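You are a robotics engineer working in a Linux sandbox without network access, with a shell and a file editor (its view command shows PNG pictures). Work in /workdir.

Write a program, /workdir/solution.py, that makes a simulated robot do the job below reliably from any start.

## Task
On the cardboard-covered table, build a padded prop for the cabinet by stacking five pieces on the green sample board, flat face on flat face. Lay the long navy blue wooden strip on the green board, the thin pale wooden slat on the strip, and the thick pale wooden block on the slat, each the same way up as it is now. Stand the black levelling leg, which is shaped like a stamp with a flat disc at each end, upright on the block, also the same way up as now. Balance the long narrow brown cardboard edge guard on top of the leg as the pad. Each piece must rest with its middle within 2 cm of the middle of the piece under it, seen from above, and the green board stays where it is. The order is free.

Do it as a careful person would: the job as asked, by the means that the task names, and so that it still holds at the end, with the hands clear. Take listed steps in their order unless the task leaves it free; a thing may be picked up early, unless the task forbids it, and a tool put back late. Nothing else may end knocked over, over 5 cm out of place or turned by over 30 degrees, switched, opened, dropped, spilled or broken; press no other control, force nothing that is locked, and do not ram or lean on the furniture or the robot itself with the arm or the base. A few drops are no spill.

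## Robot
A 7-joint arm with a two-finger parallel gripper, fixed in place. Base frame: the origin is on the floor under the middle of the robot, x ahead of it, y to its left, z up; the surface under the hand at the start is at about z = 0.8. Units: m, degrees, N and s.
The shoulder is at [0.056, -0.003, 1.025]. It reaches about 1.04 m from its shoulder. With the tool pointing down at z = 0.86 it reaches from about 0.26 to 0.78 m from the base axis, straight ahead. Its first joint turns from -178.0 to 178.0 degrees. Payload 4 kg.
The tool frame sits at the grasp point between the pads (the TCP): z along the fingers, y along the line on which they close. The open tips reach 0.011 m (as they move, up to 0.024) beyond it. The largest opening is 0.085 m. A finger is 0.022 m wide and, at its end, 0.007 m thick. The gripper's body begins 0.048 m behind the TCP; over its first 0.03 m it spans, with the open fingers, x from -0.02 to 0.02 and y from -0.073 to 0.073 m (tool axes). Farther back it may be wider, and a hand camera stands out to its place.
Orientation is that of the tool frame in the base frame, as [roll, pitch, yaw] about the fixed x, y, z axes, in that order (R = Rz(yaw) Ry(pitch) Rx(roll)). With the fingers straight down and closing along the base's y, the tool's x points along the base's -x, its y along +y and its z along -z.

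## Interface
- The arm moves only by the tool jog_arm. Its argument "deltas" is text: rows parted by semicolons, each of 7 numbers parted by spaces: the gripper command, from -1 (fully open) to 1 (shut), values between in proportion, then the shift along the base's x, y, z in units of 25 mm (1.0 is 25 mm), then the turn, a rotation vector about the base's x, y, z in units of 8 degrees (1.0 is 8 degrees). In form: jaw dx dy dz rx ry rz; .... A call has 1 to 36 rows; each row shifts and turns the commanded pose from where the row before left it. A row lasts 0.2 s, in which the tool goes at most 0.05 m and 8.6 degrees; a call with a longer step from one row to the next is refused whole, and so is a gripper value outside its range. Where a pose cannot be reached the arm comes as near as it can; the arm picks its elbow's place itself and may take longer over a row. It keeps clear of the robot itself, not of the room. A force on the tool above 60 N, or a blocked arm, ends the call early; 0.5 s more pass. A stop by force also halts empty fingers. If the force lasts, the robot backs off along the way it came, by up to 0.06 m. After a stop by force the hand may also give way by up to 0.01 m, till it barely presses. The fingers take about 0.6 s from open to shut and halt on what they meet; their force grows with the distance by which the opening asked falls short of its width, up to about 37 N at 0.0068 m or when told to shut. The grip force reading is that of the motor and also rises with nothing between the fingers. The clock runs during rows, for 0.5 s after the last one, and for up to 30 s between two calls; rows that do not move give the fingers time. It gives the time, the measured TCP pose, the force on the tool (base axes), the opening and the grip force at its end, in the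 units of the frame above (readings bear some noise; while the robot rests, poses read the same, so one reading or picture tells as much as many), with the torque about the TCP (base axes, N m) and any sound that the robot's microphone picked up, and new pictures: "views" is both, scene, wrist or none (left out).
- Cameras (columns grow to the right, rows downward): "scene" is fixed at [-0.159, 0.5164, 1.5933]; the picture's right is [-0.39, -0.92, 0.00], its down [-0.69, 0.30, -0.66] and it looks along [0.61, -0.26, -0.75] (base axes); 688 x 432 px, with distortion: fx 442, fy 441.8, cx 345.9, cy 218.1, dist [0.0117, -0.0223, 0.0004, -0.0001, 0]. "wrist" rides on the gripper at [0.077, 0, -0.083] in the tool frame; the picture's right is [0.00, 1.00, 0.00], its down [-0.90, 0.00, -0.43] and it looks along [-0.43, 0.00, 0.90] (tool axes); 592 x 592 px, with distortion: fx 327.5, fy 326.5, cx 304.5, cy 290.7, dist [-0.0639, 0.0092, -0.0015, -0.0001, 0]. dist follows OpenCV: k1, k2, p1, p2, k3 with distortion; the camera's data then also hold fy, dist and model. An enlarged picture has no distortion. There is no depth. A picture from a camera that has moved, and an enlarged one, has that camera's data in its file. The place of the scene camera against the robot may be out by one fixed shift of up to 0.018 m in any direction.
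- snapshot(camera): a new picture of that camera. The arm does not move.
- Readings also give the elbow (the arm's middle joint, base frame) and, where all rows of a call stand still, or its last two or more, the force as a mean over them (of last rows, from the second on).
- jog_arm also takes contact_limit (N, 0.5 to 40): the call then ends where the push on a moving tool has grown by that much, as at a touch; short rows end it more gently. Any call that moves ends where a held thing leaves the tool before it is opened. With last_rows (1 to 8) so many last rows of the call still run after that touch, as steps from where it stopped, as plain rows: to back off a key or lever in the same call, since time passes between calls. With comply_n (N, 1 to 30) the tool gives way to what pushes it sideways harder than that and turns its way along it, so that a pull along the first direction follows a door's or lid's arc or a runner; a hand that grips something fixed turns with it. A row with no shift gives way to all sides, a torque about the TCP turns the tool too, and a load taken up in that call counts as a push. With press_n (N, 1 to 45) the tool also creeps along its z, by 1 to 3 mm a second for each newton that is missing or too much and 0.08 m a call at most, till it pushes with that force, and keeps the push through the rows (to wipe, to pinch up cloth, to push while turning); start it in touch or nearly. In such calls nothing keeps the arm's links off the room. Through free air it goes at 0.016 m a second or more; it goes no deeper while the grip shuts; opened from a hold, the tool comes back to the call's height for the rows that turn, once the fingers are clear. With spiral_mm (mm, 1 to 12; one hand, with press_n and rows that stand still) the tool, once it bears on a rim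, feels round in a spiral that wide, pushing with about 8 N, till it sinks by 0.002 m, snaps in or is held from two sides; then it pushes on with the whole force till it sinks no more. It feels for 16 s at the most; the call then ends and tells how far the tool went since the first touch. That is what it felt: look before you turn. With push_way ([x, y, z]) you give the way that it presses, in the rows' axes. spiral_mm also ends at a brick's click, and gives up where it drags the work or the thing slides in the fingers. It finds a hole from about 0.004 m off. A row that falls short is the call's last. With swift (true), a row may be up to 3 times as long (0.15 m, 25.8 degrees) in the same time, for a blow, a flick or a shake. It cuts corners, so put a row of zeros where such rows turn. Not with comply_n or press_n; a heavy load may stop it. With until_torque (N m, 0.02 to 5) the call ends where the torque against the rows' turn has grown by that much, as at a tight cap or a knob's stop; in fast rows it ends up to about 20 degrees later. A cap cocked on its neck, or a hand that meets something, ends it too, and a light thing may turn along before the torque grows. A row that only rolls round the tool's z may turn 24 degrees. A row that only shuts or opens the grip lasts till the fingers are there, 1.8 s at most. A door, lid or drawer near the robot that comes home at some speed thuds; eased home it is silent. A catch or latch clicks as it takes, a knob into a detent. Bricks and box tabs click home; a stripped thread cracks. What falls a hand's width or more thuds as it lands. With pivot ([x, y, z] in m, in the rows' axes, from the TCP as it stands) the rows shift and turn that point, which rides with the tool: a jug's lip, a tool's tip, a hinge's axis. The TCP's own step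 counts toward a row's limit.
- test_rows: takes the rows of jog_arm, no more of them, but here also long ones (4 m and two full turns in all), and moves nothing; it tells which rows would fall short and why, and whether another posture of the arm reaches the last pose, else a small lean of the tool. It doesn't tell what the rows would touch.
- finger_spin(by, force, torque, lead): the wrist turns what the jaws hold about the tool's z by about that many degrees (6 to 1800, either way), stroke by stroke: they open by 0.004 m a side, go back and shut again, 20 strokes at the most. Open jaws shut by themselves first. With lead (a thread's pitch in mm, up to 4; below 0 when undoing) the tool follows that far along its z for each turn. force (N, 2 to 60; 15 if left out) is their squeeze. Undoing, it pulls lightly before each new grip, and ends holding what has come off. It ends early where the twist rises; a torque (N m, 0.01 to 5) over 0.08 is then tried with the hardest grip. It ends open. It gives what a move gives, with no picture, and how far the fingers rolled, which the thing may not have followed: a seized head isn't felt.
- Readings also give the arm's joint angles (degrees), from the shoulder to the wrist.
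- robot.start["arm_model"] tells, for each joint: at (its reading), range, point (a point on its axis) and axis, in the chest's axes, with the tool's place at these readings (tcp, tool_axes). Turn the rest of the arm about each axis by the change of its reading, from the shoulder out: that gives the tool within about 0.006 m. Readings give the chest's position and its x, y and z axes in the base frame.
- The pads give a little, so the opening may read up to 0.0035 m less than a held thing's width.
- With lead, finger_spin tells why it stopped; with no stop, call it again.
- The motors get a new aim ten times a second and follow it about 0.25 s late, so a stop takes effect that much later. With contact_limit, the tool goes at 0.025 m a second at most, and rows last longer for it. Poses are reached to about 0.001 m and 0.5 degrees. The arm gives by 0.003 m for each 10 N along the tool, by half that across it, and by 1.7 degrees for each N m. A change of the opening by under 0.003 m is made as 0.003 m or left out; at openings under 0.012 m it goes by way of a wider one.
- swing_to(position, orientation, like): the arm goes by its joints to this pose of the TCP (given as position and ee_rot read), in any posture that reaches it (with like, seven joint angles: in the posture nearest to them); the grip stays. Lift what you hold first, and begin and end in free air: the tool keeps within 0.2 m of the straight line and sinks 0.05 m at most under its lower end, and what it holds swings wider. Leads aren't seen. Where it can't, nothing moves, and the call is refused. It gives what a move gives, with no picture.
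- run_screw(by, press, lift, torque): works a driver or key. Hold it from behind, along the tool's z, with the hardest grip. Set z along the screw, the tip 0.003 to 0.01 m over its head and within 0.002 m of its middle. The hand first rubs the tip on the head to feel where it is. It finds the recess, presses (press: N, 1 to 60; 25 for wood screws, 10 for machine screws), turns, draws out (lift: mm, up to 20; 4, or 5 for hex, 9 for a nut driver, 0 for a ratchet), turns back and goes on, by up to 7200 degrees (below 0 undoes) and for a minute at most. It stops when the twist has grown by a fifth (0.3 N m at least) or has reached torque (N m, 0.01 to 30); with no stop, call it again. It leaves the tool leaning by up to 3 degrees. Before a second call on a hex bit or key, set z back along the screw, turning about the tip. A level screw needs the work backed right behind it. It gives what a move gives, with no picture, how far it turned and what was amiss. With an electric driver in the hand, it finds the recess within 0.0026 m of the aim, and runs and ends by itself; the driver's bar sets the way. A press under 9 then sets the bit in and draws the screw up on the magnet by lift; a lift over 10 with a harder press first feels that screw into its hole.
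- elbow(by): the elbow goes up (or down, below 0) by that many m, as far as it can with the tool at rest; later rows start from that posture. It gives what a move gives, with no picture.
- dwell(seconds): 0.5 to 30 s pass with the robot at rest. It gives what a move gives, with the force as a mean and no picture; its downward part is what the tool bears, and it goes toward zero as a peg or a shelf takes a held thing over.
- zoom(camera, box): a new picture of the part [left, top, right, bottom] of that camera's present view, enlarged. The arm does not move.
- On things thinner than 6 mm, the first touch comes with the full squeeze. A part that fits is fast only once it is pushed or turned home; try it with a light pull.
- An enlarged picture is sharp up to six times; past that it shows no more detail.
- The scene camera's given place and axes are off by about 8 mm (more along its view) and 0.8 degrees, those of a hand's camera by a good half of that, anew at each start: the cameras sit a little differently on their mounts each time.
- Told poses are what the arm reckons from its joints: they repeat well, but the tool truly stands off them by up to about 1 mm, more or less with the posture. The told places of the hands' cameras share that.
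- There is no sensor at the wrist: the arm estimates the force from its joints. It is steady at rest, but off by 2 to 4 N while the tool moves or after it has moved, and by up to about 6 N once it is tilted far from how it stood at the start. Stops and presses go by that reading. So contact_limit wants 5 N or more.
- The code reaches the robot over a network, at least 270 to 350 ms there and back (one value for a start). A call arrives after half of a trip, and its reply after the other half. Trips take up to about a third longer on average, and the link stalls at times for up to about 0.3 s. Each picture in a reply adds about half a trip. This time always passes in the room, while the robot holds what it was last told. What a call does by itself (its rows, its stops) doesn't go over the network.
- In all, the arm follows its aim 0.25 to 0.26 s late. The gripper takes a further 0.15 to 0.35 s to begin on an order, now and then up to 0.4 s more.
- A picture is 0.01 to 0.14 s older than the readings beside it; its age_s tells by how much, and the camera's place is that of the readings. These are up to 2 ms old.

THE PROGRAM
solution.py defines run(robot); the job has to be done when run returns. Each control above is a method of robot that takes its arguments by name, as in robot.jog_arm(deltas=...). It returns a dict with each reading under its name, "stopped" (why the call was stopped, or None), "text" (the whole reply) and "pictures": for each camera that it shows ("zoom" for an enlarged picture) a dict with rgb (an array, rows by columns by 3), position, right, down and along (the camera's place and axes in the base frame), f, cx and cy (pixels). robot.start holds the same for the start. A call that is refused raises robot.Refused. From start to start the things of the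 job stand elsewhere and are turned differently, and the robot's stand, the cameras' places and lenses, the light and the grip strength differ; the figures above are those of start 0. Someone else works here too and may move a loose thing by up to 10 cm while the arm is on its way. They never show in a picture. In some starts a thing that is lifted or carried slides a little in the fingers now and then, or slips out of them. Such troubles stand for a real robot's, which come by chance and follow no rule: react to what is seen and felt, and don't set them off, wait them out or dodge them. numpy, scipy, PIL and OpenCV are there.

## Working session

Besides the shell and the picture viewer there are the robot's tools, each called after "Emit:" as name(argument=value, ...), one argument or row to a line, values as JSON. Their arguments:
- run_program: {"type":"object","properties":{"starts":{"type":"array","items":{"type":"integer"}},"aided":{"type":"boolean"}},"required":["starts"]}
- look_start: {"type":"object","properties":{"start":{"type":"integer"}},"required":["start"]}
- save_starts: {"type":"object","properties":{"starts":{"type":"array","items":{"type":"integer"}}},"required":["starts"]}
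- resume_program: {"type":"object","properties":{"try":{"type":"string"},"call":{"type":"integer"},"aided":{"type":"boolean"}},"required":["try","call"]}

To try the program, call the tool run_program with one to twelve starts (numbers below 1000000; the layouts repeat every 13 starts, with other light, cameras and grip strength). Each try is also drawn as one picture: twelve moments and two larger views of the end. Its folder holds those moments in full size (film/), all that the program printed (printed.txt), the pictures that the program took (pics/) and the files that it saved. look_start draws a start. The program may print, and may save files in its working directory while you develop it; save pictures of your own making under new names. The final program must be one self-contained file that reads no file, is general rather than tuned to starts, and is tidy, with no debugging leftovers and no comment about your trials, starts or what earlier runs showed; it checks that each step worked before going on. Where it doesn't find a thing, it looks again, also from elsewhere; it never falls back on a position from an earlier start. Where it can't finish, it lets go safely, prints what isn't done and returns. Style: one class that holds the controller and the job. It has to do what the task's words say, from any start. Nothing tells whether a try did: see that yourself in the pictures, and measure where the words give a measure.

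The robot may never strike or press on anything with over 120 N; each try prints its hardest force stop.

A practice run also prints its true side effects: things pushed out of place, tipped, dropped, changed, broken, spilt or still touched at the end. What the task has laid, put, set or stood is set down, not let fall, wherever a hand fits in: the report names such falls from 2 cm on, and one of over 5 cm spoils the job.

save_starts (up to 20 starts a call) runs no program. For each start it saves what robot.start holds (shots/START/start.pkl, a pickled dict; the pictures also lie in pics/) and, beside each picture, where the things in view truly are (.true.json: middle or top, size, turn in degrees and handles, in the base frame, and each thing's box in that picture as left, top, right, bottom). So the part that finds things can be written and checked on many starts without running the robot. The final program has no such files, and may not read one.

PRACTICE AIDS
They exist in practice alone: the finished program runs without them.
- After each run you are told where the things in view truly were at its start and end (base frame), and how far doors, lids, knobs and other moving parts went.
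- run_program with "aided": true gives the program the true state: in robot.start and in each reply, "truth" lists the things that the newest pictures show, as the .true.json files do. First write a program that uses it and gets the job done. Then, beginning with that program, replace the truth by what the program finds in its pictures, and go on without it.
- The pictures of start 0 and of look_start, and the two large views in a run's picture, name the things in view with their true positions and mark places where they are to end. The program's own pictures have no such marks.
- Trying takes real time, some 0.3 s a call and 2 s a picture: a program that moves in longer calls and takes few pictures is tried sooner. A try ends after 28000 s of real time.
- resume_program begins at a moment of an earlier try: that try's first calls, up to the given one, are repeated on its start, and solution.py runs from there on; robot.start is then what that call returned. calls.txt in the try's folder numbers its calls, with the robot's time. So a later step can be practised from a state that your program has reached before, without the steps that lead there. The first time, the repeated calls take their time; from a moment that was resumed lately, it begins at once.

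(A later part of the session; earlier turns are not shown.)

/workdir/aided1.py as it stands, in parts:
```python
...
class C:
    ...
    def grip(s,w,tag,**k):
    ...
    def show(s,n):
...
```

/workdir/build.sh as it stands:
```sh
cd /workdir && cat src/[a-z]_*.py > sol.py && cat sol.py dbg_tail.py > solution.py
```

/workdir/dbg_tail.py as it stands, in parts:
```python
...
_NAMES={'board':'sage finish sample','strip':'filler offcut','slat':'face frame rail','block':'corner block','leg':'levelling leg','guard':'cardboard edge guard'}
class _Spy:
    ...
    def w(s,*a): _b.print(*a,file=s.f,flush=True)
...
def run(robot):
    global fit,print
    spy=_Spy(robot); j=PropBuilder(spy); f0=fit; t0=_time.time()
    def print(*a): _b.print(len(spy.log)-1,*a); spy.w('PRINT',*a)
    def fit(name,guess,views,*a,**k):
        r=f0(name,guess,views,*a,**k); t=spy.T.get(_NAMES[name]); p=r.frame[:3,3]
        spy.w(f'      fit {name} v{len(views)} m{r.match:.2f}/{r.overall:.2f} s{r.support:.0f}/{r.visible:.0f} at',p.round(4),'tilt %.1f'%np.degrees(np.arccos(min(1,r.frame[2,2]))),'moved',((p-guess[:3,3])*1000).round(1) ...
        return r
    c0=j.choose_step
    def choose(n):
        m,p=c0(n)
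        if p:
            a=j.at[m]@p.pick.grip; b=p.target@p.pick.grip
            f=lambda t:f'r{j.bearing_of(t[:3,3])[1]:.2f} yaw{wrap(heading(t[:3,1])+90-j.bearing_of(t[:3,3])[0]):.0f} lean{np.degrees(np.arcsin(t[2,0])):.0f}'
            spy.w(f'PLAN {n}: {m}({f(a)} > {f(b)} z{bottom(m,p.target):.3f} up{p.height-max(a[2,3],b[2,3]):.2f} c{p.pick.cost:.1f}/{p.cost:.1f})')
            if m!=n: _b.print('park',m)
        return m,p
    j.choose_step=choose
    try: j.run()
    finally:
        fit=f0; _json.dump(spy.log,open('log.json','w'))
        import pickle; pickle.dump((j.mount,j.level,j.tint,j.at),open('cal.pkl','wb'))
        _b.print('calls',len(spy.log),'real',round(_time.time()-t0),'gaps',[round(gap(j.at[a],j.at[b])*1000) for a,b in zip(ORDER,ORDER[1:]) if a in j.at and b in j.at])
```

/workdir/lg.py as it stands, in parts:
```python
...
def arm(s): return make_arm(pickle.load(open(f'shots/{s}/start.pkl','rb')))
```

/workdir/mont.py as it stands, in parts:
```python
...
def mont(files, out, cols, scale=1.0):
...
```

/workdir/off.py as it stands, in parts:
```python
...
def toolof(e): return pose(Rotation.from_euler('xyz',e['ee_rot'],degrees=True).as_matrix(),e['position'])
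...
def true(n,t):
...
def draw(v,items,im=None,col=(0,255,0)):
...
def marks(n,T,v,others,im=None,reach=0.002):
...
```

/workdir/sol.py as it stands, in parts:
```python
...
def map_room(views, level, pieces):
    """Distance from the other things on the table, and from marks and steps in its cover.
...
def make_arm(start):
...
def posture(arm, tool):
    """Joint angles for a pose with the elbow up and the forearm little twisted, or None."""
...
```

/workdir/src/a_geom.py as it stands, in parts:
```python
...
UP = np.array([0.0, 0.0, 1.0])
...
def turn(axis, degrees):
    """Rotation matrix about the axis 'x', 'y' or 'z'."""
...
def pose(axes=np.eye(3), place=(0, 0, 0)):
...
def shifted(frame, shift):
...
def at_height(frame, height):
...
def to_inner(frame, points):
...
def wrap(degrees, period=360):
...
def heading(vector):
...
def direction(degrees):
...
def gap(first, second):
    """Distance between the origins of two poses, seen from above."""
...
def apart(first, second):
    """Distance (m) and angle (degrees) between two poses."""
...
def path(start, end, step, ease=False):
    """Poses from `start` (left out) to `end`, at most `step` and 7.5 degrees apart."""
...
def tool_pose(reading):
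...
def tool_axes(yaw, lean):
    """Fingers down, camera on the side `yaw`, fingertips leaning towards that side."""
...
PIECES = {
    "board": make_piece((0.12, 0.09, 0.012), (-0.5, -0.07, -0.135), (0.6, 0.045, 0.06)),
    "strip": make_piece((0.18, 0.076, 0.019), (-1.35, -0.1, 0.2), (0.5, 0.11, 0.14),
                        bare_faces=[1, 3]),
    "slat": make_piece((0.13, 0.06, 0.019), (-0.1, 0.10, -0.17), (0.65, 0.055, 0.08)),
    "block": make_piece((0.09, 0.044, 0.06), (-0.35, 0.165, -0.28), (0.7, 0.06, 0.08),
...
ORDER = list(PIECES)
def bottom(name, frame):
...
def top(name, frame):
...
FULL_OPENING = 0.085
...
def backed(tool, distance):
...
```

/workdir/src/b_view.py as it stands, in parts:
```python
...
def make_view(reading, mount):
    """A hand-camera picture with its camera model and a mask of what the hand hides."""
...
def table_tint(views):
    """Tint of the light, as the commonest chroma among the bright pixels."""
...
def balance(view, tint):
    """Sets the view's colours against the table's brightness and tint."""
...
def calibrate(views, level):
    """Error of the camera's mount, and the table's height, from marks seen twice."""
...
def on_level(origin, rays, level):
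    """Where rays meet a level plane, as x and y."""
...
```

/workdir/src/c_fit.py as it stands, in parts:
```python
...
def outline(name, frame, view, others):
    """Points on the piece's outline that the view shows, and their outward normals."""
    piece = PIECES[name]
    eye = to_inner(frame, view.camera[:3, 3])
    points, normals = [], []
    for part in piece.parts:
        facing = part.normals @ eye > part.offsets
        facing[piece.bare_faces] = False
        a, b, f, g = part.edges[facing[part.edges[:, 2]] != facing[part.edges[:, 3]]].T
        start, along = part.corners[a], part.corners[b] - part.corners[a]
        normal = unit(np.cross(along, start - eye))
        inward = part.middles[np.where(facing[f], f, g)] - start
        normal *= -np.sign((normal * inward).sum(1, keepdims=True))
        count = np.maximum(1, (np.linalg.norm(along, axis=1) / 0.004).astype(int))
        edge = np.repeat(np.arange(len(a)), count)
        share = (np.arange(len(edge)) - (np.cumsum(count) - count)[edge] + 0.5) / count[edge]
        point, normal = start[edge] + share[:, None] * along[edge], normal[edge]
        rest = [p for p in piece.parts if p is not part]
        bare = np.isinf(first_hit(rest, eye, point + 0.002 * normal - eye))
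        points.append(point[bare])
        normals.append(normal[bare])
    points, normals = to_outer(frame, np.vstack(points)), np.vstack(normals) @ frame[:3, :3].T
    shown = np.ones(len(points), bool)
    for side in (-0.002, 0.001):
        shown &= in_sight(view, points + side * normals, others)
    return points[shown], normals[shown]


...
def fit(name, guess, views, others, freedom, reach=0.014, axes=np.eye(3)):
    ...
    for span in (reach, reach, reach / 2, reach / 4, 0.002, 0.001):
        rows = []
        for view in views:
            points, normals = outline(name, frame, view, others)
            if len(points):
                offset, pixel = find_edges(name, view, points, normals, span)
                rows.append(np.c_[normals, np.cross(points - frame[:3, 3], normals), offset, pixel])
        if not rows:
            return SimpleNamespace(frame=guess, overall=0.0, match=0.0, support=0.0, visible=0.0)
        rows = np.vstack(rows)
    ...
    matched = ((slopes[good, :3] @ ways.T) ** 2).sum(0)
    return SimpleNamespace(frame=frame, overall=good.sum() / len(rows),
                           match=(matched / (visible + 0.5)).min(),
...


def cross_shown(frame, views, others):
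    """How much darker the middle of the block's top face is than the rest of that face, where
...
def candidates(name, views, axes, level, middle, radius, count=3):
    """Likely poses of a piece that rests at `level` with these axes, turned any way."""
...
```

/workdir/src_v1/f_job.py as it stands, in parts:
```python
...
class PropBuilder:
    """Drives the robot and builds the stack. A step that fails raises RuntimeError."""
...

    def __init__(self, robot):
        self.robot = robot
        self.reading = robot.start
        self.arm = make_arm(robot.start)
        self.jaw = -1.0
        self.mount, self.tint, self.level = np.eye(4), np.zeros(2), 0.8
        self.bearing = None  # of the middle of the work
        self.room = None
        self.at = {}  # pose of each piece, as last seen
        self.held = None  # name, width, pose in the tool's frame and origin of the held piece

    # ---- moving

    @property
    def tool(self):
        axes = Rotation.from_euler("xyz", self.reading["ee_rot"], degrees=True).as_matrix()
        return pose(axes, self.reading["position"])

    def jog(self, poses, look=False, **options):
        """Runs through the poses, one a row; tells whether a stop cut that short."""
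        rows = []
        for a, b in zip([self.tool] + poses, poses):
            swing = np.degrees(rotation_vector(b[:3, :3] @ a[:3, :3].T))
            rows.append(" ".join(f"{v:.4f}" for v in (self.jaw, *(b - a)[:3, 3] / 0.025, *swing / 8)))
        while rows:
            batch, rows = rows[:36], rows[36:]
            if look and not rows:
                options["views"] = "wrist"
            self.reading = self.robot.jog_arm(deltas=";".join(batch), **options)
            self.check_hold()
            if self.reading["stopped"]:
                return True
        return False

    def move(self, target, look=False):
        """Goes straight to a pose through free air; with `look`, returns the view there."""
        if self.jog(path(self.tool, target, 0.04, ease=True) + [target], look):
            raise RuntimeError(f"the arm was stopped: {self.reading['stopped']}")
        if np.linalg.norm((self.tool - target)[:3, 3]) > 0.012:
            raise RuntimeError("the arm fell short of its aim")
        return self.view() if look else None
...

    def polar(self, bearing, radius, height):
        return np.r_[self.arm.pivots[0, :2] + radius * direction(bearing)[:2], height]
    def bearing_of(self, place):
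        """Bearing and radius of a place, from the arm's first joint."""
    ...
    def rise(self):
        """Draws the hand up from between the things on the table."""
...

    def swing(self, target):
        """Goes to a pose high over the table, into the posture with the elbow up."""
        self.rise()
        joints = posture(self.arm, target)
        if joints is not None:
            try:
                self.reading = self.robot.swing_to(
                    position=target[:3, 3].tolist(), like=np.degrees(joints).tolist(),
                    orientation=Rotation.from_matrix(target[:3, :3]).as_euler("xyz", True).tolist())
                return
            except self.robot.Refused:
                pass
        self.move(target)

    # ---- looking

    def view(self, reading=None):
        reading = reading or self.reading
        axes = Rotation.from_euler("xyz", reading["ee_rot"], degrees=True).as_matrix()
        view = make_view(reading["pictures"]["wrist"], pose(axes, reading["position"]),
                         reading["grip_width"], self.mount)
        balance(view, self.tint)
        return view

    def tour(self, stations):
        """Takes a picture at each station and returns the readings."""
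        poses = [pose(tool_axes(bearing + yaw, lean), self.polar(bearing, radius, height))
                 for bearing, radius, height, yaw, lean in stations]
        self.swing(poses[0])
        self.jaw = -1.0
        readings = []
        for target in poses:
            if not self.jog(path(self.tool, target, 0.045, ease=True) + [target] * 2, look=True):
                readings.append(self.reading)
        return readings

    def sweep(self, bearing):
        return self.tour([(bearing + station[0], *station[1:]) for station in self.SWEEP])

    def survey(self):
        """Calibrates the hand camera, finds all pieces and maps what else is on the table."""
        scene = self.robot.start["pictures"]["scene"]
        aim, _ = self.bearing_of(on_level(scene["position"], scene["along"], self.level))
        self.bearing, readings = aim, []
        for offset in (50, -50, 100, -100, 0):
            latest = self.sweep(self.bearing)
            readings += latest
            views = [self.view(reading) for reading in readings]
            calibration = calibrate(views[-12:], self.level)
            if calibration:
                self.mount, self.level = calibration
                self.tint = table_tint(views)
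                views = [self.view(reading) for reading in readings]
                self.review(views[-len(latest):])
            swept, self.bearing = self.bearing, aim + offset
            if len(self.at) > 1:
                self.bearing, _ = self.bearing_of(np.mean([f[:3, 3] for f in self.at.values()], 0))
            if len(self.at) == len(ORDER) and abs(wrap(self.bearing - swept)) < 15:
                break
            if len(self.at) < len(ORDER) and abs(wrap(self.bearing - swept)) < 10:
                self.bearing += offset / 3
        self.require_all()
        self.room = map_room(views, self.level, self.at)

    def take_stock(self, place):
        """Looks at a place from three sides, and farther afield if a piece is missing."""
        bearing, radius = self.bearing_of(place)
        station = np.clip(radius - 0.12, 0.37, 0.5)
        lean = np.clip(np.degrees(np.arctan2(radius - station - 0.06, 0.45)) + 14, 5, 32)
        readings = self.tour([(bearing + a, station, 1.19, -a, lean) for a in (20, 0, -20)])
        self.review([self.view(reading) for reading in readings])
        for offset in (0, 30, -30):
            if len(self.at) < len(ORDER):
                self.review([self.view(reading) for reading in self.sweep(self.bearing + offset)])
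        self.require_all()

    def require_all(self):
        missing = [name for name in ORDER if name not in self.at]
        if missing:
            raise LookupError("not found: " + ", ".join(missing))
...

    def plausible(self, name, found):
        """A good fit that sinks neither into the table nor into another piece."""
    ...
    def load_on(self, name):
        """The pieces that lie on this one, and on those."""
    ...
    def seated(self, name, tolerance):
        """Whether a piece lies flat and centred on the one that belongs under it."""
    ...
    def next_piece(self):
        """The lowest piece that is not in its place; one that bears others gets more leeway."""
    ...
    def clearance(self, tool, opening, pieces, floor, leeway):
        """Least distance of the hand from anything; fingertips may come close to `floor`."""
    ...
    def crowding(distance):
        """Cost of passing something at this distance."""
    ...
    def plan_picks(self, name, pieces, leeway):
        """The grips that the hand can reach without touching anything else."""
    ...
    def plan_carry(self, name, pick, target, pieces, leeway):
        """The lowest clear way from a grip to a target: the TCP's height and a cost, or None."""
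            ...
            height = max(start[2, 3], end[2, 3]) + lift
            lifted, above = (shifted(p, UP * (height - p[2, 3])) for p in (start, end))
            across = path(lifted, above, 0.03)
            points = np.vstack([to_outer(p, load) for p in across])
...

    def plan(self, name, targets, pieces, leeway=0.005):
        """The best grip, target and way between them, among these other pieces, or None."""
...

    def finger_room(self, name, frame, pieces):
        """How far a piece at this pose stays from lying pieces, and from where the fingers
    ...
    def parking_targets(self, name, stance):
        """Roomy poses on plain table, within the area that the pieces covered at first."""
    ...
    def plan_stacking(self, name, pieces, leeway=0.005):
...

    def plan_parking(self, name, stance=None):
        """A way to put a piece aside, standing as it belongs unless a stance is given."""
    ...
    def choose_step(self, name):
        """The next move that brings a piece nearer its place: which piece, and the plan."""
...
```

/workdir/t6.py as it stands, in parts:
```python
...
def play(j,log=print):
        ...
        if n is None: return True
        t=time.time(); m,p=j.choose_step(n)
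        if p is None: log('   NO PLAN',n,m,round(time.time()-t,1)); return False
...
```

```bash
cd /workdir && python3 - <<'EOF'
J='src/f_job.py'
s=open(J).read()
def sub(old,new):
    global s
    assert s.count(old)==1,(s.count(old),old); s=s.replace(old,new)
def section(a,b,new):
    global s
    i=s.index(a); j=s.index(b,i) if b else len(s); s=s[:i]+new+s[j:]

section('    def __init__','    def polar','''    def __init__(self, robot):
        self.robot = robot
        self.reading = robot.start
        self.arm = make_arm(robot.start)
        self.jaw = -1.0
        self.mount, self.tint, self.level = np.eye(4), np.zeros(2), 0.8
        self.bearing = None  # of the middle of the work
        self.room = None
        self.at = {}  # pose of each piece, as last seen
        self.grasp = None  # the latest grip, which is the tool's pose in the piece's frame
        self.held = None  # name of the piece in the hand

    # ---- moving

    @property
    def tool(self):
        return tool_pose(self.reading)

    def jog(self, poses, look=False, **options):
        """Runs through the poses, one a row; tells whether a stop cut that short."""
        rows = []
        for shift, swing in map(difference, [self.tool] + poses, poses):
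            row = (self.jaw, *shift / 0.025, *np.degrees(swing) / 8)
            rows.append(" ".join(f"{value:.4f}" for value in row))
        while rows:
            batch, rows = rows[:36], rows[36:]
            if look and not rows:
                options["views"] = "wrist"
            self.reading = self.robot.jog_arm(deltas=";".join(batch), **options)
            self.check_hold()
            if self.reading["stopped"]:
                return True
        return False

    def move(self, target, look=False):
        """Goes straight to a pose through free air; with `look`, returns the view there."""
        if self.jog(path(self.tool, target, 0.04, ease=True) + [target], look):
            raise RuntimeError(f"the arm was stopped: {self.reading['stopped']}")
        distance, angle = apart(self.tool, target)
        if distance > 0.012 or angle > 5:
            raise RuntimeError("the arm fell short of its aim")
        return self.view(self.reading) if look else None

    def set_opening(self, opening, look=False):
        self.jaw = float(np.clip(1 - 2 * opening / FULL_OPENING, -1, 1))
        self.jog([self.tool] * 2, look)

    def check_hold(self):
        if self.held and (self.reading["grip_width"] < self.grasp.width - 0.01
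                          or "left the tool" in (self.reading["stopped"] or "")):
            name, self.held = self.held, None
            del self.at[name]
            raise RuntimeError(f"the {name} slipped out of the fingers")

''')
section('    def swing(','    def sweep(','''    def swing(self, target):
        """Goes to a pose high over the table, into the posture with the elbow up. Where the
        swing there is refused, it goes by way of a pose farther out or with the fingers down."""
        self.rise()
        bearing, _ = self.bearing_of(target[:3, 3])
        stops = [shifted(target, out * direction(bearing)) for out in (0, 0.03, 0.06, 0.09)]
        stops.append(pose(tool_axes(heading(target[:3, 1]) + 90, 0), self.polar(bearing, 0.47, 1.14)))
        for stop in stops:
            joints = posture(self.arm, stop)
            with suppress(self.robot.Refused):
                if joints is not None:
                    self.reading = self.robot.swing_to(
                        position=stop[:3, 3].tolist(), like=np.degrees(joints).tolist(),
                        orientation=Rotation.from_matrix(stop[:3, :3]).as_euler("xyz", True).tolist())
                    break
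        if apart(self.tool, target)[0] > 0.012:
            self.move(target)

    # ---- looking

    def view(self, reading):
        view = make_view(reading, self.mount)
        balance(view, self.tint)
        return view

    def tour(self, stations):
        """Takes a picture at each station and returns the readings."""
        poses = [pose(tool_axes(bearing + yaw, lean), self.polar(bearing, radius, height))
                 for bearing, radius, height, yaw, lean in stations]
        self.swing(poses[0])
        self.jaw = -1.0
        readings = []
        for target in poses:
            if not self.jog(path(self.tool, target, 0.045, ease=True) + [target] * 2, look=True):
                readings.append(self.reading)
        return readings

''')
section('    def survey(','    def plausible(','''    def survey(self):
        """Calibrates the hand camera, finds all pieces and maps what else is on the table."""
        scene = self.robot.start["pictures"]["scene"]
        self.bearing, _ = self.bearing_of(on_level(scene["position"], scene["along"], self.level))
        readings = []
        for offset in (0, 25, -25, 60, -60, 0):
            swept = self.bearing + (offset if self.missing() else 0)
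            readings += self.sweep(swept)
            views = [self.view(reading) for reading in readings]
            self.mount, self.level = calibrate(views[-12:], self.level) or (self.mount, self.level)
            self.tint = table_tint(views)
            views = [self.view(reading) for reading in readings]
            self.review(views[-len(self.SWEEP):])
            if len(self.at) > 1:
                self.bearing, _ = self.bearing_of(np.mean(list(self.at.values()), 0)[:3, 3])
            if not self.missing() and abs(wrap(self.bearing - swept)) < 15:
                break
        self.require_all()
        self.room = map_room(views, self.level, self.at)

    def take_stock(self):
        """Looks at the place under the hand from three sides, and farther afield if a piece
        is missing."""
        bearing, radius = self.bearing_of(self.tool[:3, 3])
        station = np.clip(radius - 0.12, 0.37, 0.5)
        lean = np.clip(np.degrees(np.arctan2(radius - station - 0.06, 0.45)) + 14, 5, 32)
        readings = self.tour([(bearing + a, station, 1.19, -a, lean) for a in (20, 0, -20)])
        for offset in (0, 30, -30, None):
            views = [self.view(reading) for reading in readings]
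            self.review(views)
            self.check_way_up(views)
            if offset is None or not self.missing():
                break
            readings = self.sweep(self.bearing + offset)
        self.require_all()

    def missing(self):
        return [name for name in ORDER if name not in self.at]

    def require_all(self):
        if self.missing():
            raise LookupError("not found: " + ", ".join(self.missing()))

    def others(self, *names):
        return {name: frame for name, frame in self.at.items() if name not in names}

    def measure(self, name, guess, views, height=0.0015, tilt=0.4, reach=0.014):
        """Fits a piece that is at rest; a fit far from the guess has to be clearly better."""
        spin = 0.01 if name == "leg" and guess[2, 2] > 0.7 else 20
        near, far = (fit(name, guess, views, self.others(name),
                         (0.05, 0.05, height, tilt, tilt, spin), span) for span in (0.004, reach))
        return far if far.overall > near.overall + 0.05 or far.match > near.match + 0.15 else near

    def review(self, views):
        """Measures the pieces again, from the top down, and searches for those that moved."""
        doubted = {}
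        for name in sorted(self.at, key=lambda name: -self.at[name][2, 3]):
            found = self.measure(name, self.at[name], views)
            if found.match > 0.65 and found.support > 3:
                self.at[name] = found.frame
            elif found.visible > 6 and not self.load_on(name):
                doubted[name] = self.at.pop(name)
        for name in ORDER * 2:
            if name not in self.at:
                self.search(name, views, [doubted[name]] if name in doubted else [])

    def check_way_up(self, views):
        """The block's outline is the same upside down, but only its top bears a cross."""
        if "block" in self.at and not self.load_on("block"):
            frames = self.at["block"], self.at["block"] @ pose(turn("x", 180))
            on_top, beneath = (cross_shown(frame, views, self.others("block")) for frame in frames)
            if on_top < 0.2 or (np.isnan(on_top) and beneath > 0.3):
                self.at["block"] = frames[1]

    def search(self, name, views, guesses):
        """Looks for a piece on the table and on the others, upright or fallen over."""
        floors = [(self.level + 0.002, self.polar(self.bearing, 0.55, 0), 0.6)]
        floors += [(top(other, frame), frame[:3, 3], 0.08) for other, frame in self.at.items()
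                   if ORDER.index(other) < ORDER.index(name)]
        fits = [self.measure(name, guess, views, 0.003) for guess in guesses]
        for axes, floor in product(PIECES[name].stances, floors):
            for guess in candidates(name, views, axes, *floor):
                guesses.append(guess)
                fits.append(self.measure(name, guess, views, 0.003))
            if any(found.match > 0.8 and self.plausible(name, found) for found in fits):
                break
        else:
            fits += [self.measure(name, guess, views, 0.02, 12, 0.025) for guess in guesses]
        fits = [found for found in fits if self.plausible(name, found)]
        if fits:
            self.at[name] = max(fits, key=lambda found: found.match).frame

''')
sub('''            lifted, above = (shifted(p, UP * (height - p[2, 3])) for p in (start, end))
''','''            lifted, above = at_height(start, height), at_height(end, height)
''')
section('    def plan(self','    def finger_room','''    def plan(self, name, targets, pieces, leeway=0.005, picks=None):
        """The best grip, target and way between them, among these other pieces, or None."""
        picks = picks or self.plan_picks(name, pieces, leeway)[:10]
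        options = []
        for pick, (target, cost) in product(picks, targets):
            end = target @ pick.grip
            wrist = np.linalg.norm(backed(end, 0.31)[:3, 3] - self.arm.pivots[1])
            if 0.27 < wrist < 0.72 and end[2, 2] < 0.2 and abs(end[2, 1]) < 0.3:
                cost += pick.cost + apart(self.at[name], target)[1] / 230 + 20 * max(0, 0.36 - wrist)
                options.append((cost, pick, target))
        best = SimpleNamespace(cost=np.inf)
        for cost, pick, target in sorted(options, key=lambda option: option[0])[:120]:
            if cost + 0.3 > best.cost:
                break
            cost += self.crowding(min(
                self.clearance(backed(target @ pick.grip, back), pick.opening, pieces,
                               bottom(name, target), leeway) for back in (0, 0.05, self.HOVER)))
            carry = cost < best.cost and self.plan_carry(name, pick, target, pieces, leeway)
            if carry and cost + carry[1] < best.cost:
                best = SimpleNamespace(name=name, pick=pick, target=target, height=carry[0],
                                       cost=cost + carry[1], targets=targets, leeway=leeway)
        return best if np.isfinite(best.cost) else None

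    def replan(self, plan):
        """A new plan for the held piece, as it now sits in the fingers."""
        pick = SimpleNamespace(**vars(self.grasp))
        pick.joints = np.radians(self.reading["joint angles"])
        plan = self.plan(self.held, plan.targets, self.others(self.held), plan.leeway, [pick])
        if plan is None:
            raise RuntimeError(f"the {self.held} has shifted too far in the fingers")
        return plan

''')
section('    def plan_parking',None,'''    def plan_parking(self, name):
        """A way to put a piece aside: upright, or else a step nearer to that."""
        plans = (self.plan(name, self.parking_targets(name, stance), self.others(name))
                 for stance in PIECES[name].stances[:1 if self.at[name][2, 2] > 0.7 else None])
        return next(filter(None, plans), None)

    def choose_plan(self, name):
        """The next move that brings a piece nearer its place, if need be by clearing the way."""
        rank = ORDER.index(name)
        load = set(self.load_on(ORDER[rank - 1]) + self.load_on(name)) - {name}
        if load:
            return self.plan_parking(max(load, key=lambda other: self.at[other][2, 3]))
        plan = self.plan_stacking(name, self.others(name))
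        if plan is None and self.at[name][2, 2] < 0.7:
            plan = self.plan_parking(name)
        least = plan.cost if plan else np.inf
        for other in ORDER[rank + 1:]:
            unhindered = least > 2.5 and self.plan_stacking(name, self.others(name, other))
            parking = unhindered and unhindered.cost + 1.5 < least and self.plan_parking(other)
            if parking and unhindered.cost + 1.2 + parking.cost / 3 < least:
                plan, least = parking, unhindered.cost + 1.2 + parking.cost / 3
        return plan or self.plan_stacking(name, self.others(name), 0.04)

    # ---- handling

    def pick(self, plan):
        """Closes in on a piece, measuring it on the way, and grips it."""
        name, grasp = plan.name, SimpleNamespace(**vars(plan.pick), height=plan.height)
        self.swing(grasp.staging)
        self.grasp = grasp
        self.set_opening(grasp.opening)
        near = 0.06 if name == "leg" else 0.04
        for back in (self.HOVER, near, near, near):
            before = self.at[name]
            view = self.move(backed(before @ grasp.grip, back), look=True)
            found = self.measure(name, before, [view])
            if found.match < 0.45 and found.visible > 2:
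                raise RuntimeError(f"the {name} is not where it was")
            self.at[name] = found.frame
            if back == near and gap(before, found.frame) < 0.003:
                break
        grasp.origin = self.at[name] @ grasp.grip
        self.move(backed(grasp.origin, near))
        self.jog(path(self.tool, grasp.origin, 0.004) + [grasp.origin], contact_limit=8)
        if apart(self.tool, grasp.origin)[0] > 0.007:
            raise RuntimeError(f"the fingers met something on the way to the {name}")
        self.set_opening(0, look=True)
        if not -0.007 < self.reading["grip_width"] - grasp.width < 0.004:
            raise RuntimeError(f"the grip on the {name} has the wrong width")
        in_hand = np.linalg.inv(self.tool) @ self.at[name]
        in_hand[1, 3] = 0
        grasp.grip = np.linalg.inv(in_hand)
        if not self.measure_held(name, self.view(self.reading)):
            raise RuntimeError(f"the {name} does not sit rightly in the fingers")
        self.held = name

    def measure_held(self, name, view):
        """Finds how a piece sits between the pads, where it may have slid down or pivoted.
        False if no such pose agrees with the view."""
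        def fit_from(pivot, drop):
            guess = view.tool @ pose(turn("y", pivot)) @ np.linalg.inv(self.grasp.grip)
            return fit(name, shifted(guess, -drop * UP), [view], {},
                       (0.006, 0.001, 0.006, 0.7, 4, 0.7), 0.012, view.tool[:3, :3])

        found = fit_from(0, 0)
        if found.overall < 0.85:
            fits = [fit_from(*start) for start in product(range(-36, 37, 12), (0, 0.014))]
            best = max(fits, key=lambda other: other.score)
            found = best if best.score > 1.2 * found.score + 5 else found
        agrees = found.match > 0.4 or (found.visible < 2 and found.overall > 0.5)
        if agrees:
            self.grasp.grip = np.linalg.inv(found.frame) @ view.tool
        self.at[name] = view.tool @ np.linalg.inv(self.grasp.grip)
        return agrees

    def held_as_planned(self, plan):
        distance, angle = apart(self.grasp.grip, plan.pick.grip)
        return distance < 0.012 and angle < 7

    def carry(self, plan):
        """Takes the held piece over its target and checks on the way that the support is
        still there. False if the piece has shifted so much that the plan no longer holds."""
        view = self.move(at_height(self.tool, plan.height), look=True)
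        self.measure_held(self.held, view)
        way = path(self.tool, at_height(plan.target @ self.grasp.grip, plan.height), 0.02)
        support, stops = ORDER[ORDER.index(self.held) - 1], {len(way) - 1}
        if bottom(self.held, plan.target) > self.level + 0.006:
            stops.update([i for i, tool in enumerate(way) if self.shows(support, tool, view)][-1:])
        for i in sorted(stops):
            if not self.held_as_planned(plan):
                break
            view = self.move(way[i], look=True)
            if self.measure_held(self.held, view) and self.shows(support, self.tool, view):
                found = self.measure(support, self.at[support], [view])
                if found.overall < 0.3 or gap(found.frame, self.at[support]) > 0.015:
                    raise RuntimeError(f"the {support} is not where it was")
        return self.held_as_planned(plan)

    def shows(self, name, tool, view):
        """Whether enough of a piece would show past the held one with the tool at this pose."""
        future = SimpleNamespace(**vars(view))
        future.camera = tool @ np.linalg.inv(view.tool) @ view.camera
        others = {**self.others(name), self.held: tool @ np.linalg.inv(self.grasp.grip)}
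        normals = outline(name, self.at[name], future, others)[1]
        return np.linalg.eigvalsh(normals[:, :2].T @ normals[:, :2]).min() > 8

    def lower(self, plan):
        """Lowers the held piece until it bears at the right height. False if it has shifted
        so much that the plan no longer holds."""
        touched = np.inf
        for _ in range(4):
            rest = plan.target @ self.grasp.grip
            self.move(shifted(rest, UP * np.clip(self.tool[2, 3] - rest[2, 3], 0.012, 0.025)))
            close, through = shifted(rest, 0.008 * UP), shifted(rest, -0.009 * UP)
            if not self.jog(path(self.tool, close, 0.0025) + path(close, through, 0.001),
                            contact_limit=6):
                raise RuntimeError(f"there is nothing under the {self.held}")
            early = self.tool[2, 3] - rest[2, 3]
            if early < 0.003 or (early < 0.009 and abs(self.tool[2, 3] - touched) < 0.002):
                return True
            touched = self.tool[2, 3]
            self.measure_held(self.held, self.move(shifted(self.tool, 0.008 * UP), look=True))
            if not self.held_as_planned(plan):
                return False
        raise RuntimeError(f"something is in the way under the {self.held}")

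    def let_go(self):
        self.held = None
        self.set_opening(self.grasp.opening)

    def transfer(self, plan):
        """Moves a piece as planned and checks how it came to rest."""
        name = plan.name
        self.pick(plan)
        for _ in range(5):
            if self.carry(plan) and self.lower(plan):
                break
            plan = self.replan(plan)
        else:
            raise RuntimeError(f"the {name} keeps shifting in the fingers")
        self.at[name] = plan.target
        self.let_go()
        view = self.move(backed(self.tool, self.HOVER), look=True)
        found = self.measure(name, plan.target, [view])
        if found.match < 0.4:
            raise RuntimeError(f"the {name} does not lie as it was put")
        self.at[name] = found.frame
        self.check_way_up([view])

    def clear_hand(self):
        """Puts a held piece back where it was picked up and draws the open hand away."""
        if self.held:
            origin, height = self.grasp.origin, max(self.tool[2, 3], self.grasp.height)
            for stop in (at_height(self.tool, height), at_height(origin, height),
                         at_height(origin, min(height, origin[2, 3] + 0.06))):
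                self.jog(path(self.tool, stop, 0.03, ease=True))
            self.jog(path(self.tool, at_height(self.tool, self.level), 0.002), contact_limit=6)
            self.at[self.held] = self.tool @ np.linalg.inv(self.grasp.grip)
        if self.jaw == 1:
            self.let_go()
        if self.tool[2, 3] < 1.1:
            self.jog(path(self.tool, backed(self.tool, 0.07), 0.01))

    # ---- the whole job

    def build(self):
        """Moves one piece after another; after any trouble, and at the end, looks over the table."""
        self.survey()
        sure = True
        for _ in range(20):
            try:
                if not sure or self.next_piece() is None:
                    self.clear_hand()
                    self.take_stock()
                name = self.next_piece()
                if name is None:
                    return
                plan = self.choose_plan(name)
                if plan is None:
                    raise RuntimeError(f"there is no clear way to move the {name}")
                self.transfer(plan)
                sure = True
            except (RuntimeError, self.robot.Refused) as trouble:
                print(f"Looking again: {trouble}.")
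                sure = False

    def run(self):
        try:
            self.build()
        except (LookupError, RuntimeError, self.robot.Refused) as trouble:
            print(f"Stopping: {trouble}.")
        with suppress(RuntimeError, self.robot.Refused):
            self.clear_hand()
            self.rise()
        undone = [f"the {name} is not on the {below}" for below, name in zip(ORDER, ORDER[1:])
                  if not self.seated(name, 0.02)]
        print("Not done: " + "; ".join(undone) + "." if undone else "The prop is built.")


def run(robot):
    PropBuilder(robot).run()
''')
open(J,'w').write(s)
C='src/c_fit.py'; s=open(C).read()
sub('''            return SimpleNamespace(frame=guess, overall=0.0, match=0.0, support=0.0, visible=0.0)''',
'''            return SimpleNamespace(frame=guess, score=0, overall=0, match=0, support=0, visible=0)''')
sub('''    return SimpleNamespace(frame=frame, overall=good.sum() / len(rows),''','''    return SimpleNamespace(frame=frame, score=good.sum() * good.mean() if len(good) else 0, overall=good.sum() / len(rows),''')
s=s.replace("score=good.sum() * good.mean() if len(good) else 0, overall=good.sum() / len(rows),","overall=good.sum() / len(rows), score=good.sum() ** 2 / len(rows),")
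open(C,'w').write(s)
s=open('dbg_tail.py').read()
sub('''    c0=j.choose_step
    def choose(n):
        m,p=c0(n)
        if p:
''','''    c0=j.choose_plan; r0=j.replan
    def choose(n,again=False):
        p=r0(n) if again else c0(n)
        if again: n=p.name; _b.print(len(spy.log)-1,'replan',n)
        if p:
            m=p.name
''')
sub('''        return m,p
    j.choose_step=choose''','''        return p
    j.choose_plan=choose; j.replan=lambda p:choose(p,True)''')
sub('''    def fit(name,guess,views,*a,**k):
        r=f0(name,guess,views,*a,**k); t=spy.T.get(_NAMES[name]); p=r.frame[:3,3]
        spy.w(f'      fit {name} v{len(views)} m{r.match:.2f}/{r.overall:.2f} s{r.support:.0f}/{r.visible:.0f} at',p.round(4),'tilt %.1f'%np.degrees(np.arccos(min(1,r.frame[2,2]))),'moved',((p-guess[:3,3])*1000).round(1),*(('err',((p-t['centre'])*1000).round(1),t['tilt']) if t else ()))
        return r
''','''    def show(kind,name,frame,guess,r):
        t=spy.T.get(_NAMES[name]); p=frame[:3,3]
        spy.w(f'      {kind} {name} m{r.match:.2f}/{r.overall:.2f} s{r.support:.0f}/{r.visible:.0f} at',p.round(4),'tilt %.1f'%np.degrees(np.arccos(min(1,frame[2,2]))),'moved',((p-guess[:3,3])*1000).round(1),*(('err',((p-t['centre'])*1000).round(1),t['tilt']) if t else ()))
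    fits=[]
    def fit(*a,**k):
        fits.append(f0(*a,**k)); return fits[-1]
    m0=j.measure; h0=j.measure_held
    def measure(name,guess,views,*a):
        r=m0(name,guess,views,*a); show(f'fit{len(views)}',name,r.frame,guess,r); return r
    def held(name,view):
        fits.clear(); g=view.tool@np.linalg.inv(j.grasp.grip); ok=h0(name,view)
        show(f'held{len(fits)} {ok}',name,j.at[name],g,min(fits,key=lambda f:np.abs(f.frame-j.at[name]).sum())); return ok
    j.measure=measure; j.measure_held=held
''')
open('dbg_tail.py','w').write(s)
s=open('t6.py').read()
sub("m,p=j.choose_step(n)","p=j.choose_plan(n); m=p and p.name")
open('t6.py','w').write(s)
EOF
sh build.sh; cat > t8.py <<'EOF'
"""Held fits over logged runs."""
from lg import *
import sys,time
class R:
    class Refused(Exception): pass
W={'strip':.076,'slat':.06,'block':.044,'leg':.036,'guard':.028}
for d in sys.argv[1:]:
    L,cal=load(d); r=R(); r.start=pickle.load(open('shots/0/start.pkl','rb')); j=PropBuilder(r); out=[]; name=None
    for e in L:
        if 'wf' not in e or e['grasp_force']<10: continue
        v=view(e,cal)
        if e['tag'].startswith('pick'):
            name=min(W,key=lambda n:abs(W[n]-e['grip_width'])); j.grasp=SimpleNamespace(grip=np.linalg.inv(true(name,e['T'][name]))@v.tool)
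        t=time.time(); ok=j.measure_held(name,v); T=j.at[name]
        err=np.linalg.norm(T[:3,3]-e['T'][name]['centre'])*1000; tilt=np.degrees(np.arccos(min(1,T[2,2])))
        tt=abs(e['T'][name]['tilt']-(90 if name=='slat' else 0))
        if not ok or err>3 or tilt>2 or tt>2: out.append(f"{e['n']} {name} {ok} err{err:.0f} tilt{tilt:.0f}/{tt} {time.time()-t:.1f}s")
    print(d,out)
EOF
python3 t8.py runs/009_start*
```

```text
runs/009_start1 []
runs/009_start10 ['37 slat True err3 tilt0/0 0.0s']
runs/009_start11 []
runs/009_start12 []
runs/009_start2 []
runs/009_start3 ['89 leg True err4 tilt4/0 0.1s']
runs/009_start4 []
runs/009_start5 ['67 leg True err6 tilt4/24 0.1s', '72 leg False err6 tilt4/24 0.1s', '75 leg True err7 tilt3/24 0.1s', '78 leg True err7 tilt1/27 0.1s', '81 leg True err6 tilt1/27 0.1s']
runs/009_start6 []
runs/009_start7 []
runs/009_start8 []
runs/009_start9 []
```

```bash
cd /workdir && cat > /tmp/a.py <<'EOF'
import sys; sys.path.insert(0,'/workdir')
from lg import *
from mont import mont
L,cal=load('runs/009_start5'); ims=[]
for n in (65,67):
    e=L[n]; v=view(e,cal); c=np.array(e['T']['leg']['centre'])
    print(n,to_inner(v.tool,c), e['T']['leg'])
    for piv in (0,-24,24):
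        T=pose(v.tool[:3,:3]@turn('y',piv)@v.tool[:3,:3].T,c)
        f=fit('leg',T,[v],{},(0.006,0.001,0.006,0.7,4,0.7),0.012,v.tool[:3,:3])
        print(piv,to_inner(v.tool,f.frame[:3,3]),np.degrees(np.arccos(f.frame[2,2])),f.match,f.overall,f.score,f.visible)
        if n==67 or piv==0: ims.append(marks('leg',T,v,{},draw(v,[('leg',T)],cv2.convertScaleAbs(v.rgb[:,:,::-1],alpha=2.2),(255,128,0)))[200:,100:500])
mont(ims,'v/a.png',4,1.0)
EOF
python3 /tmp/a.py
```

```text
65 [-0.0148 -0.0007  0.0136] {'name': 'levelling leg', 'centre': [0.592, 0.575, 0.855], 'size': [0.072, 0.072, 0.102], 'yaw': 152.0, 'tilt': 0, 'foot_top_z': [0.804, 0.906]}
0 [-0.0152 -0.0004  0.0129] 0.3827590159782693 0.9529394739712187 1.0 34.0 10.124615621470305
-24 [-0.0168 -0.0007  0.0132] 22.955876152649356 0.28082524349348625 0.39473684210526316 5.921052631578948 12.205185098554988
24 [-0.0068 -0.0004  0.0164] 21.675987839481326 0.49413525592141166 0.7391304347826086 12.565217391304348 7.783390328265191
67 [-0.0331  0.0005  0.0051] {'name': 'levelling leg', 'centre': [0.326, 0.322, 0.978], 'size': [0.072, 0.072, 0.102], 'yaw': 92.0, 'tilt': 24, 'foot_top_z': [0.912, 1.044]}
0 [-0.0281  0.0005  0.0046] 1.287778487896313 0.31873981448832783 0.6190476190476191 8.047619047619047 2.559453694655262
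-24 [-0.0339  0.0004  0.0049] 23.810067367686692 0.7147821051393475 1.0 11.0 1.253045685454913
24 [-0.0331  0.0005  0.0051] 23.99969928470655 0.0 0.0 0.0 1.3245817926581012
```

View /workdir/v/a.png

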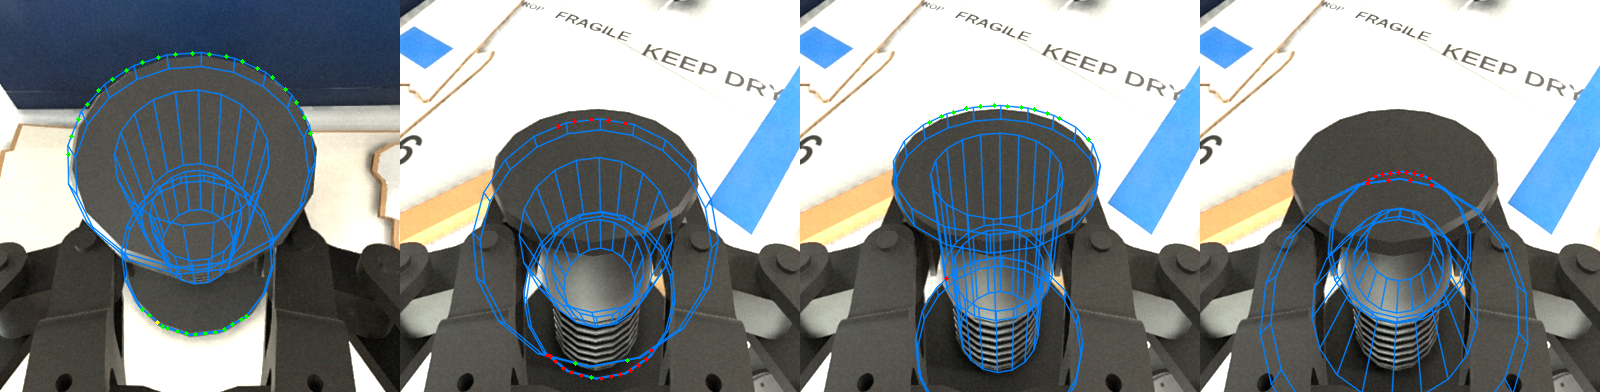

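```bash
cd /workdir && cat >> src/a_geom.py <<'EOF'


def slipped_grips(name, grip):
    """What a grip may have become by a slip. The leg slides down until its top disc bears on
    the fingers, and then pivots until that lies flat; the others pivot and slide freely."""
    if name != "leg":
        return [shifted(grip @ pose(turn("y", pivot)), drop * UP)
                for pivot, drop in product(range(-36, 37, 12), (0, 0.012))]
    options = []
    for share in (1, 0.75, 0.5, 0.25, 0):
        pivot = -share * np.degrees(np.arcsin(grip[2, 2])) * np.sign(grip[2, 0])
        axes = grip[:3, :3] @ turn("y", pivot)
        height = 0.045 - (0.011 + 0.024 * abs(axes[2, 2])) / abs(axes[2, 0])
        options.append(backed(pose(axes, height * UP), 0.006))
    return options
EOF
sh build.sh; cat > /tmp/a.py <<'EOF'
import sys; sys.path.insert(0,'/workdir')
from lg import *
for s,ns in((5,(65,67,72,75,78,81)),(3,(89,91))):
  L,cal=load(f'runs/009_start{s}')
  e=L[ns[0]]; grip=np.linalg.inv(true('leg',e['T']['leg']))@toolof(e)
  for n in ns:
    e=L[n]; v=view(e,cal); c=np.array(e['T']['leg']['centre'])
    print(n,to_inner(v.tool,c), e['T']['leg']['tilt'])
    for k,g in enumerate([grip]+slipped_grips('leg',grip)):
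        T=v.tool@np.linalg.inv(g)
        f=fit('leg',T,[v],{},(0.006,0.001,0.006,0.7,4,0.7) if k==0 else (0.001,0.001,0.002,0.7,1.5,0.7),0.012 if k==0 else 0.006,v.tool[:3,:3])
        print('   ',to_inner(v.tool,T[:3,3]),to_inner(v.tool,f.frame[:3,3]),'tilt %.1f m%.2f o%.2f s%.1f v%.1f'%(np.degrees(np.arccos(f.frame[2,2])),f.match,f.overall,f.score,f.visible),np.round(apart(T,f.frame),4))
EOF
python3 /tmp/a.py
```

```text
65 [-0.0148 -0.0007  0.0136] 0
    [-0.0148 -0.0007  0.0136] [-0.0152 -0.0004  0.0129] tilt 0.4 m0.95 o1.00 s33.0 v9.9 [0.0009 0.3988]
    [-0.034   0.0003  0.006 ] [-0.034   0.0003  0.006 ] tilt 23.9 m0.00 o0.00 s0.0 v1.2 [0. 0.]
    [-0.0313  0.0003  0.0093] [-0.0313  0.0003  0.0093] tilt 17.9 m0.00 o0.00 s0.0 v5.5 [0. 0.]
    [-0.0281  0.0003  0.0119] [-0.0281  0.0003  0.0119] tilt 11.9 m0.00 o0.00 s0.0 v8.3 [0. 0.]
    [-0.0244  0.0003  0.0139] [-0.0244  0.0003  0.0139] tilt 6.0 m0.00 o0.00 s0.0 v8.7 [0. 0.]
    [-0.0204  0.0002  0.015 ] [-0.0204  0.0001  0.015 ] tilt 0.0 m0.31 o0.45 s6.3 v8.2 [0.0001 0.0485]
67 [-0.0331  0.0005  0.0051] 24
    [-0.0148 -0.0007  0.0136] [-0.0218 -0.0006  0.01  ] tilt 5.4 m0.39 o0.52 s6.3 v3.4 [0.0079 5.5202]
    [-0.034   0.0003  0.006 ] [-0.0342  0.0003  0.0056] tilt 24.0 m0.73 o1.00 s11.0 v1.4 [0.0004 0.0106]
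    [-0.0313  0.0003  0.0093] [-0.0313  0.0003  0.0093] tilt 18.0 m0.00 o0.00 s0.0 v5.0 [0. 0.]
    [-0.0281  0.0003  0.0119] [-0.0281  0.0003  0.0119] tilt 12.1 m0.00 o0.00 s0.0 v7.7 [0. 0.]
    [-0.0244  0.0003  0.0139] [-0.0245  0.0002  0.0131] tilt 6.5 m0.08 o0.23 s1.6 v8.0 [0.0008 0.3906]
    [-0.0204  0.0002  0.015 ] [-0.0205  0.0002  0.0144] tilt 0.5 m0.08 o0.26 s2.1 v8.2 [0.0007 0.3517]
72 [-0.0329 -0.0003  0.0048] 24
    [-0.0148 -0.0007  0.0136] [-0.0225 -0.0007  0.0098] tilt 5.2 m0.35 o0.46 s5.0 v3.7 [0.0086 4.5492]
    [-0.034   0.0003  0.006 ] [-0.0341  0.0003  0.0058] tilt 23.2 m0.75 o1.00 s11.0 v1.5 [0.0002 0.0032]
    [-0.0313  0.0003  0.0093] [-0.0313  0.0003  0.0093] tilt 17.2 m0.00 o0.05 s0.1 v5.6 [0.     0.0006]
    [-0.0281  0.0003  0.0119] [-0.0281  0.0002  0.0119] tilt 11.2 m0.00 o0.03 s0.0 v8.1 [0.0001 0.0243]
    [-0.0244  0.0003  0.0139] [-0.0245  0.0003  0.0131] tilt 5.7 m0.07 o0.25 s2.0 v8.8 [0.0008 0.3862]
    [-0.0204  0.0002  0.015 ] [-0.0205  0.0002  0.0147] tilt 0.6 m0.16 o0.30 s3.0 v9.6 [0.0003 0.1729]
75 [-0.0331  0.0005  0.005 ] 24
    [-0.0148 -0.0007  0.0136] [-0.0262 -0.0005  0.0056] tilt 2.8 m0.42 o0.65 s9.8 v3.4 [0.0139 2.5276]
    [-0.034   0.0003  0.006 ] [-0.0341  0.0002  0.0059] tilt 23.6 m0.76 o1.00 s12.0 v1.6 [0.0001 0.0116]
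    [-0.0313  0.0003  0.0093] [-0.0313  0.0004  0.0092] tilt 17.6 m0.00 o0.06 s0.1 v4.3 [0.0001 0.0161]
    [-0.0281  0.0003  0.0119] [-0.028   0.0004  0.0119] tilt 11.7 m0.00 o0.03 s0.0 v8.4 [0.0001 0.0245]
    [-0.0244  0.0003  0.0139] [-0.0245  0.0003  0.0131] tilt 6.1 m0.07 o0.22 s1.5 v8.8 [0.0008 0.4275]
    [-0.0204  0.0002  0.015 ] [-0.0204  0.0004  0.0155] tilt 0.6 m0.13 o0.30 s3.0 v9.6 [0.0005 0.2581]
78 [-0.033   0.0007  0.005 ] 27
    [-0.0148 -0.0007  0.0136] [-0.0258 -0.0007  0.007 ] tilt 0.4 m0.48 o0.62 s9.4 v3.7 [0.0129 2.9068]
    [-0.034   0.0003  0.006 ] [-0.034   0.0003  0.0061] tilt 26.6 m0.80 o1.00 s13.0 v2.0 [0.0001 0.0084]
    [-0.0313  0.0003  0.0093] [-0.0313  0.0003  0.0093] tilt 20.6 m0.00 o0.00 s0.0 v5.3 [0. 0.]
    [-0.0281  0.0003  0.0119] [-0.0281  0.0003  0.0119] tilt 14.7 m0.00 o0.00 s0.0 v8.4 [0. 0.]
    [-0.0244  0.0003  0.0139] [-0.0245  0.0003  0.0133] tilt 9.0 m0.07 o0.22 s1.5 v8.8 [0.0006 0.2819]
    [-0.0204  0.0002  0.015 ] [-0.0204  0.0003  0.0152] tilt 2.6 m0.13 o0.27 s2.5 v9.6 [0.0002 0.1035]
81 [-0.0325  0.0001  0.005 ] 27
    [-0.0148 -0.0007  0.0136] [-0.0177 -0.0007  0.0094] tilt 3.0 m0.37 o0.48 s5.3 v3.4 [0.005  5.6048]
    [-0.034   0.0003  0.006 ] [-0.0341  0.0002  0.0057] tilt 26.5 m0.74 o1.00 s11.0 v1.4 [0.0003 0.011 ]
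    [-0.0313  0.0003  0.0093] [-0.0313  0.0003  0.0092] tilt 20.5 m0.07 o0.11 s0.2 v5.0 [0.0001 0.0143]
    [-0.0281  0.0003  0.0119] [-0.028   0.0002  0.0119] tilt 14.6 m0.00 o0.03 s0.0 v7.5 [0.     0.0167]
    [-0.0244  0.0003  0.0139] [-0.0245  0.0003  0.0134] tilt 8.8 m0.11 o0.29 s2.6 v8.1 [0.0005 0.2394]
    [-0.0204  0.0002  0.015 ] [-0.0204  0.0004  0.0154] tilt 2.4 m0.14 o0.31 s3.1 v8.9 [0.0004 0.2033]
89 [-0.0141  0.0001  0.0184] 0
    [-0.0141  0.0001  0.0184] [-0.0152  0.0003  0.0149] tilt 3.7 m0.73 o0.83 s24.0 v11.3 [0.0036 3.7239]
    [-0.034  -0.0001  0.006 ] [-0.034  -0.0001  0.006 ] tilt 24.1 m0.00 o0.00 s0.0 v2.6 [0. 0.]
    [-0.0312 -0.0001  0.0093] [-0.0312 -0.0001  0.0093] tilt 18.1 m0.00 o0.00 s0.0 v5.0 [0. 0.]
    [-0.028  -0.0001  0.012 ] [-0.028  -0.0001  0.012 ] tilt 12.0 m0.00 o0.00 s0.0 v7.2 [0. 0.]
    [-0.0243 -0.0001  0.0139] [-0.0243 -0.0001  0.0139] tilt 6.0 m0.00 o0.00 s0.0 v8.8 [0. 0.]
    [-0.0203 -0.0001  0.0151] [-0.0203 -0.0002  0.0144] tilt 0.4 m0.26 o0.34 s3.8 v9.0 [0.0006 0.3869]
91 [-0.014  -0.0002  0.019 ] 1
    [-0.0141  0.0001  0.0184] [-0.0152  0.0003  0.0186] tilt 0.8 m0.96 o1.00 s34.0 v11.1 [0.0011 0.094 ]
    [-0.034  -0.0001  0.006 ] [-0.034  -0.0001  0.006 ] tilt 23.2 m0.00 o0.00 s0.0 v2.8 [0. 0.]
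    [-0.0312 -0.0001  0.0093] [-0.0312 -0.0001  0.0093] tilt 17.2 m0.00 o0.00 s0.0 v4.5 [0. 0.]
    [-0.028  -0.0001  0.012 ] [-0.028  -0.0001  0.012 ] tilt 11.1 m0.00 o0.00 s0.0 v7.3 [0. 0.]
    [-0.0243 -0.0001  0.0139] [-0.0243 -0.0001  0.0139] tilt 5.1 m0.00 o0.00 s0.0 v8.8 [0. 0.]
    [-0.0203 -0.0001  0.0151] [-0.02   -0.0001  0.0172] tilt 2.1 m0.00 o0.03 s0.0 v8.9 [0.0022 1.2312]
```

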